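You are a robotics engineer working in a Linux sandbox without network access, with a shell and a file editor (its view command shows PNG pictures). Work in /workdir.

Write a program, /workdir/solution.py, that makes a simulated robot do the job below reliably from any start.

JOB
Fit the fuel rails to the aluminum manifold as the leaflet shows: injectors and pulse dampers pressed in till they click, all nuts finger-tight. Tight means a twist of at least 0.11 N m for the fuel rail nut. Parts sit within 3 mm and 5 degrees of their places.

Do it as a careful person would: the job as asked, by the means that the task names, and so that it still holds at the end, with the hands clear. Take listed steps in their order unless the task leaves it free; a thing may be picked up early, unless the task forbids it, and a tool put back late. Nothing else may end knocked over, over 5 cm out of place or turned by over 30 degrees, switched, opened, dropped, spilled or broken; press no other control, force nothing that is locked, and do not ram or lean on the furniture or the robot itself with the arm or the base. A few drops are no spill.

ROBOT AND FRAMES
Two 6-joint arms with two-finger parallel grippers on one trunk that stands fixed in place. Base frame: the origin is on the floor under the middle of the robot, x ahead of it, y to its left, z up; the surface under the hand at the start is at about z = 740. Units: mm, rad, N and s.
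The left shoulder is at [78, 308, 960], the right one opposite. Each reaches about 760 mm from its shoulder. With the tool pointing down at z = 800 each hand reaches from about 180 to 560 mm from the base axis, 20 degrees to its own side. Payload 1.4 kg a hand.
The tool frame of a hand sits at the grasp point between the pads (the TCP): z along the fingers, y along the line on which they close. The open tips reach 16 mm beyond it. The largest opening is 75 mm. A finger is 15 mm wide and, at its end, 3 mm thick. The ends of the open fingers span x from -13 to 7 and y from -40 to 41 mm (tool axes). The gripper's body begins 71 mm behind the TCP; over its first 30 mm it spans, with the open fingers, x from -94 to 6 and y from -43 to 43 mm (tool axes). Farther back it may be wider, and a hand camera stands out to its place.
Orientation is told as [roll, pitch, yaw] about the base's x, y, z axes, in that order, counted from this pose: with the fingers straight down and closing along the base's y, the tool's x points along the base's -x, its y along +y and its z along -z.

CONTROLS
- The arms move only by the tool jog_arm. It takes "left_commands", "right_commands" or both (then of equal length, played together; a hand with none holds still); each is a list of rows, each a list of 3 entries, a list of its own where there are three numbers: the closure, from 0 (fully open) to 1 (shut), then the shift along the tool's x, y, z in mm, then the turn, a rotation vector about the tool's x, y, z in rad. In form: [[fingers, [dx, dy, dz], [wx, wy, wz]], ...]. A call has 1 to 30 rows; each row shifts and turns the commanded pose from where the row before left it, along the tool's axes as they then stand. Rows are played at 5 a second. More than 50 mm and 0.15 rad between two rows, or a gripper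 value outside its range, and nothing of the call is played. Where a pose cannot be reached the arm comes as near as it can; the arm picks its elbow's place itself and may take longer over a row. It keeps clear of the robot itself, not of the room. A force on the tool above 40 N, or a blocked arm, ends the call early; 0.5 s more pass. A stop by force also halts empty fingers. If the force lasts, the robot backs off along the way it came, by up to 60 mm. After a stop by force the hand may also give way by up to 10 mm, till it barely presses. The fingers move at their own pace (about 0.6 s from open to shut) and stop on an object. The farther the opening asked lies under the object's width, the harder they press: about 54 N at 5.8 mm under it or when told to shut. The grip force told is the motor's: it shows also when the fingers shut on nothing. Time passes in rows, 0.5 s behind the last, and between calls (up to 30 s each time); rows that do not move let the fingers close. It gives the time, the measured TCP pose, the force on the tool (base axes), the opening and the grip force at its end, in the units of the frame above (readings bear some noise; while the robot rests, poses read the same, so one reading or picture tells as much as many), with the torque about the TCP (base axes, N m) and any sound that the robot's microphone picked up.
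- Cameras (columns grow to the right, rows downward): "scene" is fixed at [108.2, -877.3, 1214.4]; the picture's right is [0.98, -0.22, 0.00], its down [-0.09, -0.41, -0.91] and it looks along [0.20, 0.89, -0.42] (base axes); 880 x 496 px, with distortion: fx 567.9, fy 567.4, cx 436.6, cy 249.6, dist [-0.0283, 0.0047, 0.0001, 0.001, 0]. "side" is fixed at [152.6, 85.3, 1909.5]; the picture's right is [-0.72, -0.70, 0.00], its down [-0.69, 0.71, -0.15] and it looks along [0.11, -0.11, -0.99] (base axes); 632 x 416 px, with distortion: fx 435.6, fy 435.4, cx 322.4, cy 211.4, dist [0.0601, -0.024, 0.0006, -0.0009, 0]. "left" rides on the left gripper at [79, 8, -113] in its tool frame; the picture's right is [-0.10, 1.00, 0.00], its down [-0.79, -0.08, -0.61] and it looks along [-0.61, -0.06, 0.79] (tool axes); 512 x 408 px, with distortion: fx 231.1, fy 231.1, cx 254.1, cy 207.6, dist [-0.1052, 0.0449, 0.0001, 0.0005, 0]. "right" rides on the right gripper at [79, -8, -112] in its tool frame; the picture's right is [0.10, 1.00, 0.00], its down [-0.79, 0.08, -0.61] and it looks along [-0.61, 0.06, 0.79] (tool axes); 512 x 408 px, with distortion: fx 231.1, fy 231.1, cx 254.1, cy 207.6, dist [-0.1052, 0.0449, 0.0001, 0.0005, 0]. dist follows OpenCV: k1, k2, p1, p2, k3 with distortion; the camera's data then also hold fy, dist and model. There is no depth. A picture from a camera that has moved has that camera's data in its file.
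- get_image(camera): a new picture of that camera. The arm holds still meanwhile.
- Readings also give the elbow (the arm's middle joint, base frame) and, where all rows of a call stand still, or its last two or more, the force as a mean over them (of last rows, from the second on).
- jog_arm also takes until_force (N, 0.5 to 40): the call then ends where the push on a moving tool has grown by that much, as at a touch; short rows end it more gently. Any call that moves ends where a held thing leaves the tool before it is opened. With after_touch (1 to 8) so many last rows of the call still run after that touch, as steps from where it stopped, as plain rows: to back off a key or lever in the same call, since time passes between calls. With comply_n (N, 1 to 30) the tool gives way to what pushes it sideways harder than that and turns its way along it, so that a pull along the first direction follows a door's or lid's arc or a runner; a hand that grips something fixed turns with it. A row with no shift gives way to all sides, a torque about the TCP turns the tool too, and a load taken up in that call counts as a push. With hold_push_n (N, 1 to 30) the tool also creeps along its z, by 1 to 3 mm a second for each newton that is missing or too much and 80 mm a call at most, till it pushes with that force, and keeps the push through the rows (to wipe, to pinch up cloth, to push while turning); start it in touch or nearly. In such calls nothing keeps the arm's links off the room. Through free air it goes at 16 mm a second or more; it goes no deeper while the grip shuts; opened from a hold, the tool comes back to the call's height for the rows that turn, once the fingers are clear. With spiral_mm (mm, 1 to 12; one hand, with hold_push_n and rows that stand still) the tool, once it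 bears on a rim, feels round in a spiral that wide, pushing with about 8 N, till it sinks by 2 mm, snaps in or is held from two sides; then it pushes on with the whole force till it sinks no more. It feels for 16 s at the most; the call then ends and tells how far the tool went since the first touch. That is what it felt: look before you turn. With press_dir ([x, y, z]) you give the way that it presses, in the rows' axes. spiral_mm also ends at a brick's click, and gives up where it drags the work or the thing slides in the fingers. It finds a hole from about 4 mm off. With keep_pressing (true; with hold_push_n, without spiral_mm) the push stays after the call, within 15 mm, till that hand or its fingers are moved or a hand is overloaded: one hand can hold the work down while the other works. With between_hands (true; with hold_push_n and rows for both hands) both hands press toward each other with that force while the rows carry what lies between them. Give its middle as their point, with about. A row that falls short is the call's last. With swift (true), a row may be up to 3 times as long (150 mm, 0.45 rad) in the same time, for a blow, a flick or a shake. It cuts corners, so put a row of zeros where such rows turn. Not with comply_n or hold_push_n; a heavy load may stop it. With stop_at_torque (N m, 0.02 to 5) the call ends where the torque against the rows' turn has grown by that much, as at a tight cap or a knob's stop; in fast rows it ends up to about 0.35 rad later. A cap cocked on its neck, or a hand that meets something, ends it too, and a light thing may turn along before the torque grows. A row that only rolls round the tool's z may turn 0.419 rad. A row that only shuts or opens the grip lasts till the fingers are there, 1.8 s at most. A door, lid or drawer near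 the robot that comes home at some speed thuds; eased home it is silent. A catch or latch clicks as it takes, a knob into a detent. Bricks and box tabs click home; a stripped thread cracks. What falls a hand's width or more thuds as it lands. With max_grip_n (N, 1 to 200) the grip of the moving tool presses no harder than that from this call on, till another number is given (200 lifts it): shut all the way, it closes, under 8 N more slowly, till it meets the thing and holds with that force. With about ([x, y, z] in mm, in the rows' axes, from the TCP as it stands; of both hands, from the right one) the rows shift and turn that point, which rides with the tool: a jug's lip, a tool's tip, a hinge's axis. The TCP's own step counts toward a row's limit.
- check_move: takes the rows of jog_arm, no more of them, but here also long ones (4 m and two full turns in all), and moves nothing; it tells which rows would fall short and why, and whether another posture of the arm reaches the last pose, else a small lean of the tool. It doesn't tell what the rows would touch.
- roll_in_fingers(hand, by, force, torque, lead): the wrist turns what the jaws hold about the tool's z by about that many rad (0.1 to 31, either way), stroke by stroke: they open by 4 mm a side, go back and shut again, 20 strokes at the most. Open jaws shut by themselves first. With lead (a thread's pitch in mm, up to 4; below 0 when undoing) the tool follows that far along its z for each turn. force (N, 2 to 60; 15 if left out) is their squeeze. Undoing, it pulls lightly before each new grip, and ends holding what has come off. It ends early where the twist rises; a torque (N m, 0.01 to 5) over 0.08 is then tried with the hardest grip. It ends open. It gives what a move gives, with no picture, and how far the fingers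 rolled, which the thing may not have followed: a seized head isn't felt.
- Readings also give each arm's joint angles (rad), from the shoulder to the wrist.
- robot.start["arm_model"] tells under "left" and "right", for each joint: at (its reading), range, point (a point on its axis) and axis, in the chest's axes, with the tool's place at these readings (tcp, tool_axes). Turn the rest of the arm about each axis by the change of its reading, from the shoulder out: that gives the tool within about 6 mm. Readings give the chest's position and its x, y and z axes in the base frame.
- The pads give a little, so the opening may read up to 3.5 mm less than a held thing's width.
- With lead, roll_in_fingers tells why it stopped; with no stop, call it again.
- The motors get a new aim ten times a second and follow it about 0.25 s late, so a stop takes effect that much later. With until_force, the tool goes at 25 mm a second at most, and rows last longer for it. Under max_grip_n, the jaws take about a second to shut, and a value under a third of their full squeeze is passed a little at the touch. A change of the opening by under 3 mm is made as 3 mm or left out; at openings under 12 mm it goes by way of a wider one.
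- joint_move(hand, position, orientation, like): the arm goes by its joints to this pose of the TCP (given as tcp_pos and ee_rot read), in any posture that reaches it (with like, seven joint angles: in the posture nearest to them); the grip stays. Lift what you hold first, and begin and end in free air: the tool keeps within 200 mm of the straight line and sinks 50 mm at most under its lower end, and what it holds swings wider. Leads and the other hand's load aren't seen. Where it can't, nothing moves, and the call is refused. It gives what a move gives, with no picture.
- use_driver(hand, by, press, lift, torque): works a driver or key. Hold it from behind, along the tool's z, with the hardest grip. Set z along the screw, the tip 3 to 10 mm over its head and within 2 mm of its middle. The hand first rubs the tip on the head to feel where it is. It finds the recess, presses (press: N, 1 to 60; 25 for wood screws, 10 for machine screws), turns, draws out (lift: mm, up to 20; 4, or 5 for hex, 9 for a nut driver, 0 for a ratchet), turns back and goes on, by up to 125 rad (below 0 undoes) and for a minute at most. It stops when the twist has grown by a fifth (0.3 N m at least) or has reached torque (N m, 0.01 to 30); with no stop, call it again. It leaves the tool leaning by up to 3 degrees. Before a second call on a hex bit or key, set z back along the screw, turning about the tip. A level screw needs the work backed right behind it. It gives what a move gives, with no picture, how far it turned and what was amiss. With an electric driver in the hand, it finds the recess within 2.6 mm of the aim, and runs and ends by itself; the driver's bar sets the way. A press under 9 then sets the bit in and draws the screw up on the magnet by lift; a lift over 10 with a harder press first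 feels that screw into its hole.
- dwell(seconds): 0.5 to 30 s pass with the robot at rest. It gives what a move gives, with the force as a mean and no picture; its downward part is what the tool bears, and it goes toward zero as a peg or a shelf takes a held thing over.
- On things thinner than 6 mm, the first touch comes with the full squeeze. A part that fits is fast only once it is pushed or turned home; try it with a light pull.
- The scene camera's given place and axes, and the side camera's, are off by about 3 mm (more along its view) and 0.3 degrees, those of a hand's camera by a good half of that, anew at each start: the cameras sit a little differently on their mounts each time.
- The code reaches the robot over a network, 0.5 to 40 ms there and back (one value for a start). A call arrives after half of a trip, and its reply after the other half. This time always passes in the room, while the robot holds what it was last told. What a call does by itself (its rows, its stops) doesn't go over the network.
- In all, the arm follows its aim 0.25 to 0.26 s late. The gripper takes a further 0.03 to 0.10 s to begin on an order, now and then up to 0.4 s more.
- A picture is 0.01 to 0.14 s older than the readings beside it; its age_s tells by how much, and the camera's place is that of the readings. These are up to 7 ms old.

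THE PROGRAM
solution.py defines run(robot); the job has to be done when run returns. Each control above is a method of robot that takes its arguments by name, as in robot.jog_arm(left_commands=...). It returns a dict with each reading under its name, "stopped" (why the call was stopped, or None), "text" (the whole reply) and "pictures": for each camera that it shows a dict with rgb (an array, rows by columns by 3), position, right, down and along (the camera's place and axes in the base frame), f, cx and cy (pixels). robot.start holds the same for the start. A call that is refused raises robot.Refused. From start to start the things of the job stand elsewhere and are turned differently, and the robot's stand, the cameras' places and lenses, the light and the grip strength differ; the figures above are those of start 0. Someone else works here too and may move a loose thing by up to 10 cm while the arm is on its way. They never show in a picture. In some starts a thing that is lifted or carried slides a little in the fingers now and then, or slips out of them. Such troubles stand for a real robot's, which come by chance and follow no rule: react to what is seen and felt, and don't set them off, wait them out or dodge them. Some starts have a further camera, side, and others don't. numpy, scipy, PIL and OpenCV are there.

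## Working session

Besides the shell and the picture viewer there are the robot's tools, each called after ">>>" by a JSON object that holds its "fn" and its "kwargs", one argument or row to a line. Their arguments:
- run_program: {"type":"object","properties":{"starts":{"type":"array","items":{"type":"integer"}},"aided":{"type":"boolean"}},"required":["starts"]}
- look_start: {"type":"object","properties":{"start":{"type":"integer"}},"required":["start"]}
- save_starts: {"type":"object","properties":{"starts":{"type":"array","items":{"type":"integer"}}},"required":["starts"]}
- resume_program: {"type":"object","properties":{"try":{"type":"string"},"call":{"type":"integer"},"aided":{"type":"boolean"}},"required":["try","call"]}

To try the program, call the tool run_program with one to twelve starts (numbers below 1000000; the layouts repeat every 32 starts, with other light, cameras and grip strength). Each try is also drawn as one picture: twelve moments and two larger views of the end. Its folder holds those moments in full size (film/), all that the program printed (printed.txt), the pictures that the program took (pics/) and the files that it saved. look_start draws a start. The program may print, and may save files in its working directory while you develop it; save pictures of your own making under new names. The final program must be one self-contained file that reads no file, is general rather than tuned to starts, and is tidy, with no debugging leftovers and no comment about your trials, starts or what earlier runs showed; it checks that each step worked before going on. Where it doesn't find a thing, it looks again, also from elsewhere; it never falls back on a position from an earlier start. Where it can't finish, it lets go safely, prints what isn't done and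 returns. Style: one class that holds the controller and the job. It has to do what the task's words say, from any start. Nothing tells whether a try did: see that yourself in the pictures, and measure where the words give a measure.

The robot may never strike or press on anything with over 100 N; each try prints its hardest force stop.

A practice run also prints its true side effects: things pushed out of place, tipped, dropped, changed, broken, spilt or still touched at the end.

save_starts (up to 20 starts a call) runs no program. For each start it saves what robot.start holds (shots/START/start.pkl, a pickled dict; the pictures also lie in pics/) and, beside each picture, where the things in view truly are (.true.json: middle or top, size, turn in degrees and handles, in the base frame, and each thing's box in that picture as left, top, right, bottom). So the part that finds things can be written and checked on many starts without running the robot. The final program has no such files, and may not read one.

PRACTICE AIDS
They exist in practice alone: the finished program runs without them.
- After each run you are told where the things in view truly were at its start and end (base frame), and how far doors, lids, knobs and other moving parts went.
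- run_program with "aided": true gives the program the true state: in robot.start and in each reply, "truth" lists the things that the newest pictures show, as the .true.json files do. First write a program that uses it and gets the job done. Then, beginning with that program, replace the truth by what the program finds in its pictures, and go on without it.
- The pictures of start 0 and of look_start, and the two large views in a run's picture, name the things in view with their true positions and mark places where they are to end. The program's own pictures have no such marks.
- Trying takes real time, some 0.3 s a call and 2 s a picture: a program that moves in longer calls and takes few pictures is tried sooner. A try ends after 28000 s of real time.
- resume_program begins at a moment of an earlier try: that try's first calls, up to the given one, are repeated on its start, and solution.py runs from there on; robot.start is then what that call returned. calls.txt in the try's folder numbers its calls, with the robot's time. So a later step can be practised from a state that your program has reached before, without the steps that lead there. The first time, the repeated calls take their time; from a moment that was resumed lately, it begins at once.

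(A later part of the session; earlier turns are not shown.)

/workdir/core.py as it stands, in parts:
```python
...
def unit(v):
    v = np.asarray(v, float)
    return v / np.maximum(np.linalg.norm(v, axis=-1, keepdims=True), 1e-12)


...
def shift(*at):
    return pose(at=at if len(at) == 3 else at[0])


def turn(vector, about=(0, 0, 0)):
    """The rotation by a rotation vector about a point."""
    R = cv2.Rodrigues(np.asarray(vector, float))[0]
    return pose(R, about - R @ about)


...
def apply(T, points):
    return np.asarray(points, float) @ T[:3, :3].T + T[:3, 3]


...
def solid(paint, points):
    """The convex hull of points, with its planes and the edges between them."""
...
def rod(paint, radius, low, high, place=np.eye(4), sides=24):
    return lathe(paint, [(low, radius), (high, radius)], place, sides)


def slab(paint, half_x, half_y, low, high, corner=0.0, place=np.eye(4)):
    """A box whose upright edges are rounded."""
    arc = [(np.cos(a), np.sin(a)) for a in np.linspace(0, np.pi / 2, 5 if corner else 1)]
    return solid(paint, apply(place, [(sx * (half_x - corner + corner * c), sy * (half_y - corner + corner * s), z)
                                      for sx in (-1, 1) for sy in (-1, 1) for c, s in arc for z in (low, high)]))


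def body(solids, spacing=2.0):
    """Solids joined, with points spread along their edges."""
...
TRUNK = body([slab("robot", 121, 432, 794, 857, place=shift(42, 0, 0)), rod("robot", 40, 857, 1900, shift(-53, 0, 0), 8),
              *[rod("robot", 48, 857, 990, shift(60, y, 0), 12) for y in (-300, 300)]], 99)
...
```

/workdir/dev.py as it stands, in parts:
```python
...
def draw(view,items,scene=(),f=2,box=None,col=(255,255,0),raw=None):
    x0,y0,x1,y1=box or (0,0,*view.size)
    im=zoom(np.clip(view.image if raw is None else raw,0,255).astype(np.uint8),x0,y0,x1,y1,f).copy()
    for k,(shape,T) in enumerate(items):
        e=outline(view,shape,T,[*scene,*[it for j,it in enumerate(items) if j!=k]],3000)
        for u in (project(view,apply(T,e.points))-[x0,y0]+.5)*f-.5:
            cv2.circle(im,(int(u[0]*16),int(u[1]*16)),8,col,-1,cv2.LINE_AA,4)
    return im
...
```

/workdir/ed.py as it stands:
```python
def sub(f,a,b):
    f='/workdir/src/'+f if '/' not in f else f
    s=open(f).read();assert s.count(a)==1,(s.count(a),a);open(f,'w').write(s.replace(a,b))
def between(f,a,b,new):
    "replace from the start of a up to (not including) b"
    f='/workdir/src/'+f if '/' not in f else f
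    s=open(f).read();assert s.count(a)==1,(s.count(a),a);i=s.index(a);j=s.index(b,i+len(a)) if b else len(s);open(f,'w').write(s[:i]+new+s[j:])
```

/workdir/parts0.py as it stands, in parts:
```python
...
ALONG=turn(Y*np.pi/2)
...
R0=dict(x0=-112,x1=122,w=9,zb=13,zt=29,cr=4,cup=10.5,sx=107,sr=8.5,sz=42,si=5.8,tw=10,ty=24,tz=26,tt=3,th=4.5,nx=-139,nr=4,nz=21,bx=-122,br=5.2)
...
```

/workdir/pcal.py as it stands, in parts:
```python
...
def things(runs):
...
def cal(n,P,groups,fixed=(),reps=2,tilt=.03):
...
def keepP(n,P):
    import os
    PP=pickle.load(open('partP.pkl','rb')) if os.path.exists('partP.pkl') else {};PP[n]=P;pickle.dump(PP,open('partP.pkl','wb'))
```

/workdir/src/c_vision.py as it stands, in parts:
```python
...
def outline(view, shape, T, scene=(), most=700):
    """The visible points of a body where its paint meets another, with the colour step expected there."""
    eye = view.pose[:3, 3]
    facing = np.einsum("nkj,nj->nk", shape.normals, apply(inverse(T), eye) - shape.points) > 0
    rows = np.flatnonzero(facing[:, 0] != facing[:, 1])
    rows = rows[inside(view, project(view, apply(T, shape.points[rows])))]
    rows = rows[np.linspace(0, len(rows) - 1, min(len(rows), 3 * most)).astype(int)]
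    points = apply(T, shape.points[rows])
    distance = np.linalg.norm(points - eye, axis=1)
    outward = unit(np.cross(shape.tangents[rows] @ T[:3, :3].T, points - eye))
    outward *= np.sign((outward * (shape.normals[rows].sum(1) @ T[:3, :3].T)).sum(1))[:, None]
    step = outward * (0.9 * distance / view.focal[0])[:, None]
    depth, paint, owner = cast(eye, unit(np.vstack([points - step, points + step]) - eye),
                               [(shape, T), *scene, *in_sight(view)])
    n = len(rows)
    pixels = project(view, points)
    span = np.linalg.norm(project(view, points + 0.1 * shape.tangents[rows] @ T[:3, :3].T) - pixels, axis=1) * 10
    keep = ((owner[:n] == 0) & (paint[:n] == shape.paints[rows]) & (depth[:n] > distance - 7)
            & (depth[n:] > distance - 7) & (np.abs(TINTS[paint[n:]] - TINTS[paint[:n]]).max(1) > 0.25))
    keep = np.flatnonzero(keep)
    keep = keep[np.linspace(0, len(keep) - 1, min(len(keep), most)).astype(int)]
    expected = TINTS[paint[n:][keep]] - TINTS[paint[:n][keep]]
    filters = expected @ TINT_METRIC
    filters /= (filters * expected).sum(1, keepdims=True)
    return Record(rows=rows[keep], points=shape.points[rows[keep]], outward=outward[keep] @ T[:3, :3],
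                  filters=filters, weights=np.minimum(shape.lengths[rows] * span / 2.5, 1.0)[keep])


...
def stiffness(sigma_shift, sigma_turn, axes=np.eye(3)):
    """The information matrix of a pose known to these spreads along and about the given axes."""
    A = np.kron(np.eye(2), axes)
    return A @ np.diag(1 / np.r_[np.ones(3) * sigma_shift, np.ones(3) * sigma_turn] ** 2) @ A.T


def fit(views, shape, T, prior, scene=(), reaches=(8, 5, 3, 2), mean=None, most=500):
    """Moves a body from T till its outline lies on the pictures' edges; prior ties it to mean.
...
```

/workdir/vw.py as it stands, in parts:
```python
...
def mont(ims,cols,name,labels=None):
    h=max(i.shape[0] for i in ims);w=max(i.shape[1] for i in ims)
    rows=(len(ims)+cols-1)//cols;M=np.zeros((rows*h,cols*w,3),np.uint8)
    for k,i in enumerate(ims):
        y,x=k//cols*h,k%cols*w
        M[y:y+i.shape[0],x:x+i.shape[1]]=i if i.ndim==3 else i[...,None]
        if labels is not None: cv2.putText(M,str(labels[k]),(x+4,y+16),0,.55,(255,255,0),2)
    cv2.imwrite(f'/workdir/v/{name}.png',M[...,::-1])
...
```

View /workdir/v/a.png

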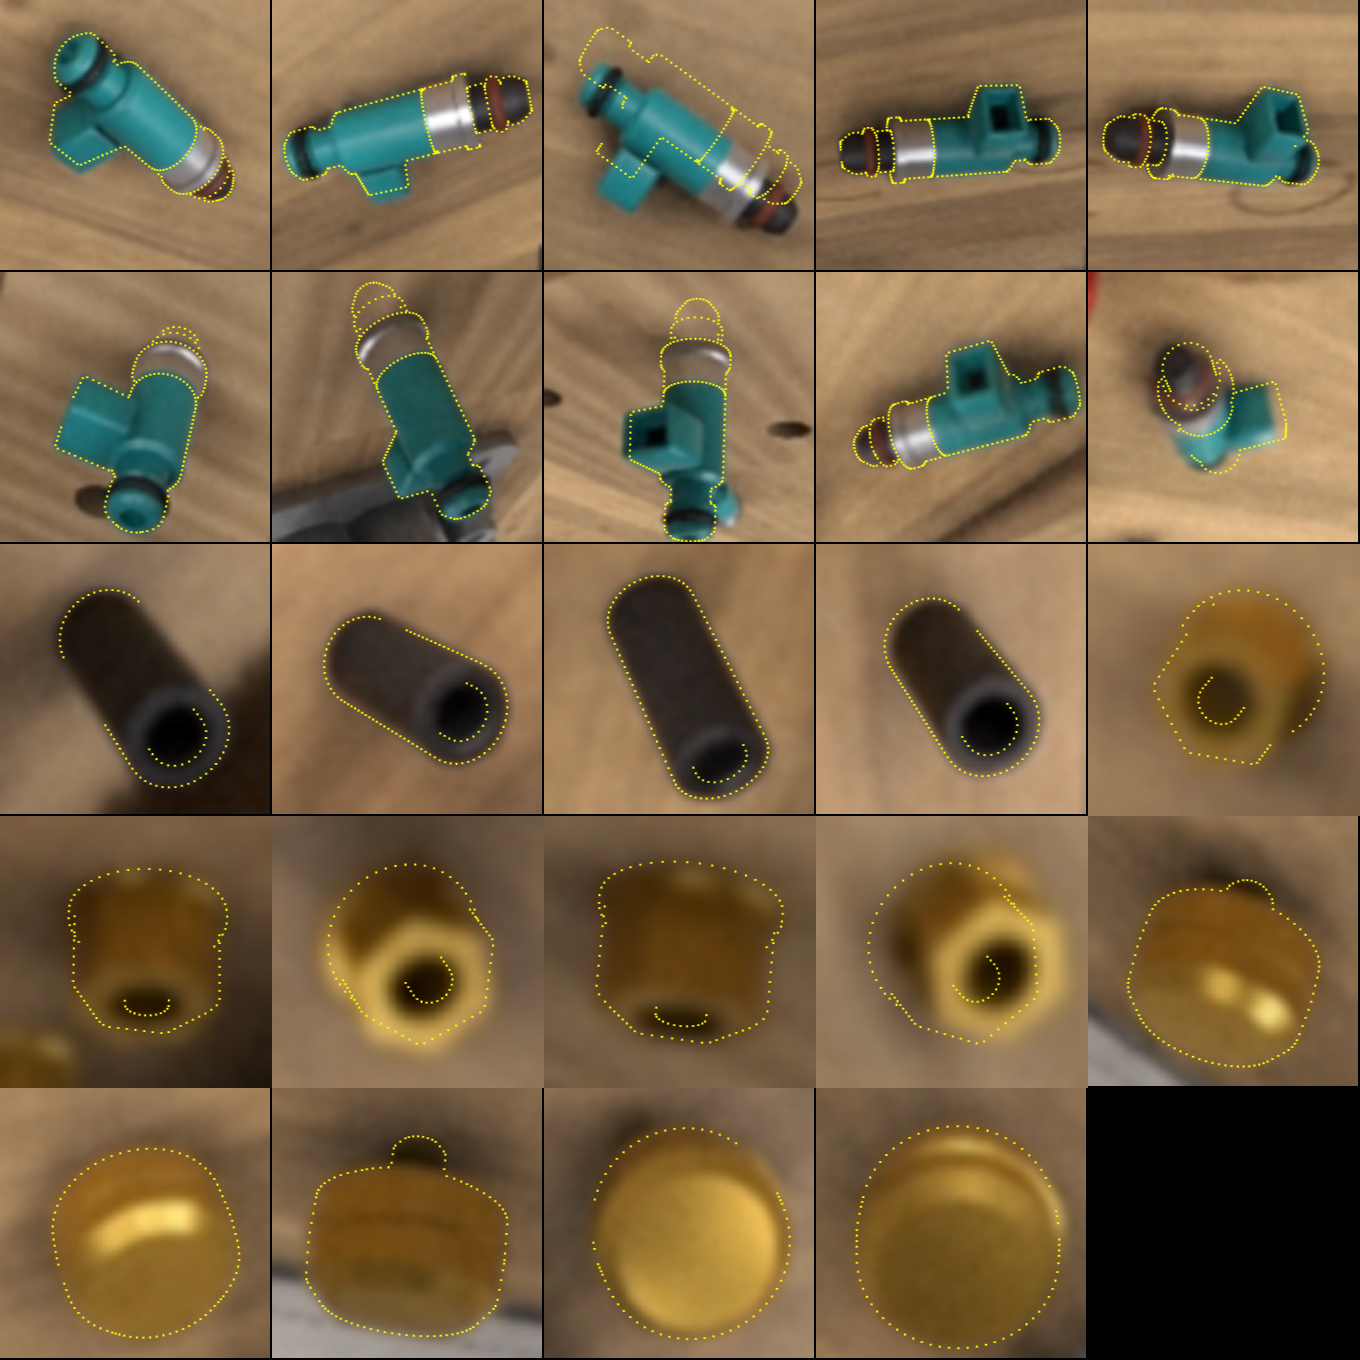

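```bash
cd /workdir; export OMP_NUM_THREADS=1; python - <<'E'
from ed import *
sub('c_vision.py','''    outward = unit(np.cross(shape.tangents[rows] @ T[:3, :3].T, points - eye))
''','''    across = np.cross(shape.tangents[rows] @ T[:3, :3].T, unit(points - eye))
    front = distance - 6 / np.maximum(np.linalg.norm(across, axis=1), 0.3)
    outward = unit(across)
''')
sub('c_vision.py','''(depth[:n] > distance - 7)
            & (depth[n:] > distance - 7) &''','''(depth[:n] > front)
            & (depth[n:] > front) &''')
between('./parts0.py','R0=dict','MAKE=','''R0=dict(x0=-104,x1=132,w=8,zb=13,zt=29,cr=4,cup=10,sx=118,sr=8.5,sz=42,si=5.5,tw=10,ty=24,tz=26,tt=3,th=4.5,nx=-129,nr=3.5,nz=21,bx=-114,br=4.8,z0=0,tx=45)
def rail(p):
    p=Record(**p);S=[slab('red',(p.zt-p.zb)/2,p.w,p.x0,p.x1,p.cr,shift(0,0,(p.zt+p.zb)/2)@ALONG),rod('red',p.sr,p.zt-3,p.sz,shift(p.sx,0,0)),rod('hole',p.si,p.sz-.1,p.sz+.05,shift(p.sx,0,0)),
       rod('steel',p.nr,p.nx,p.x0,shift(0,0,p.nz)@ALONG),rod('steel',p.br,p.bx-1,p.bx+1,shift(0,0,p.nz)@ALONG)]
    S+=[rod('red',p.cup,p.z0,p.zb+3,shift(x,0,0)) for x in (-90,0,90)]
    for x in (-p.tx,p.tx): S+=[solid('red',np.vstack([rod('red',p.tw,p.tz,p.tz+p.tt,shift(x,-p.ty,0)).corners,slab('red',p.tw,1,p.tz,p.tz+p.tt,0,shift(x,-2,0)).corners])),rod('hole',p.th,p.tz+p.tt-.1,p.tz+p.tt+.05,shift(x,-p.ty,0))]
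    return body(S,3)
''')
E
python - <<'E'
from pcal import *
TH=things(['009_start0','009_start8']);n='rail';groups=[]
for (run,name,c),vs in TH.items():
    if name=='fuel rail':
        T=shift(np.array(c)*[1,1,0]+([1,1.5,739] if run[-1]=='0' else [-6,-4,739]))@turn(Z*np.radians(vs[0].thing['yaw']))@shift(-1.5,12,0)
        groups.append([vs,fit(vs,rail(R0),T,stiffness(4,.02),reaches=(10,6,4,3)).pose])
P,gs=cal(n,R0,groups,('z0',),reps=3,tilt=.01);keepP(n,P);B=rail(P)
for g in groups: print(n,g[1][:3,3],g[1][2,:3],apply(g[1],B.middle)-g[0][0].thing['centre'],np.ptp(B.corners,axis=0))
mont([draw(g.views[0],[(B,g.pose)],[(TRUNK,np.eye(4))],2,(70,0,440,230)) for g in [gs[i] for i in (0,1,2,5,6,8,9,11)]],2,'a')
E
```

```text
x0=-106.40(0.37) x1=132.46(0.31) w=8.24(0.09) zb=14.14(0.28) zt=29.83(0.26) cr=6.53(0.58) cup=10.05(0.08) sx=118.02(0.28) sr=8.74(0.13) sz=41.62(0.28) si=6.10(1.40) tw=10.81(0.07) ty=23.94(0.11) tz=27.97(0.23) tt=1.85(0.24) th=4.36(0.09) nx=-127.52(0.42) nr=2.73(0.18) nz=22.98(0.50) bx=-113.62(0.85) br=3.43(0.43) tx=45.03(0.10)
x0=-107.62(0.23) x1=132.36(0.30) w=8.31(0.09) zb=13.97(0.27) zt=30.00(0.24) cr=7.03(0.54) cup=10.06(0.08) sx=117.94(0.29) sr=8.79(0.14) sz=41.04(0.32) si=7.96(0.63) tw=10.82(0.06) ty=23.92(0.11) tz=28.13(0.23) tt=1.79(0.23) th=4.39(0.09) nx=-127.33(0.38) nr=2.63(0.16) nz=23.60(0.51) bx=-113.80(0.79) br=2.83(0.43) tx=45.02(0.10)
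x0=-107.69(0.23) x1=132.19(0.31) w=8.33(0.09) zb=13.92(0.27) zt=29.98(0.25) cr=7.06(0.55) cup=10.06(0.08) sx=117.77(0.36) sr=8.58(0.17) sz=40.84(0.36) si=7.97(0.66) tw=10.82(0.07) ty=23.92(0.11) tz=28.17(0.23) tt=1.78(0.23) th=4.40(0.09) nx=-127.32(0.35) nr=2.64(0.15) nz=23.84(0.51) bx=-113.84(1.06) br=2.69(0.38) tx=45.00(0.10)
[0.62 0.75 0.58 0.81 0.76 0.54 0.54 0.8  0.7  0.84 0.65 0.66 0.72]
rail [221.86 201.08 739.61] [-0.01 -0.    1.  ] [-0.57  3.28 -0.94] [259.51  44.8   40.89]
rail [241.8  -98.3  738.08] [0. 0. 1.] [-0.57  2.28 -2.5 ] [259.51  44.8   40.89]
rail [348.85  51.31 740.  ] [ 0.   -0.02  1.  ] [-6.42 -4.27 -0.35] [259.51  44.8   40.89]
```

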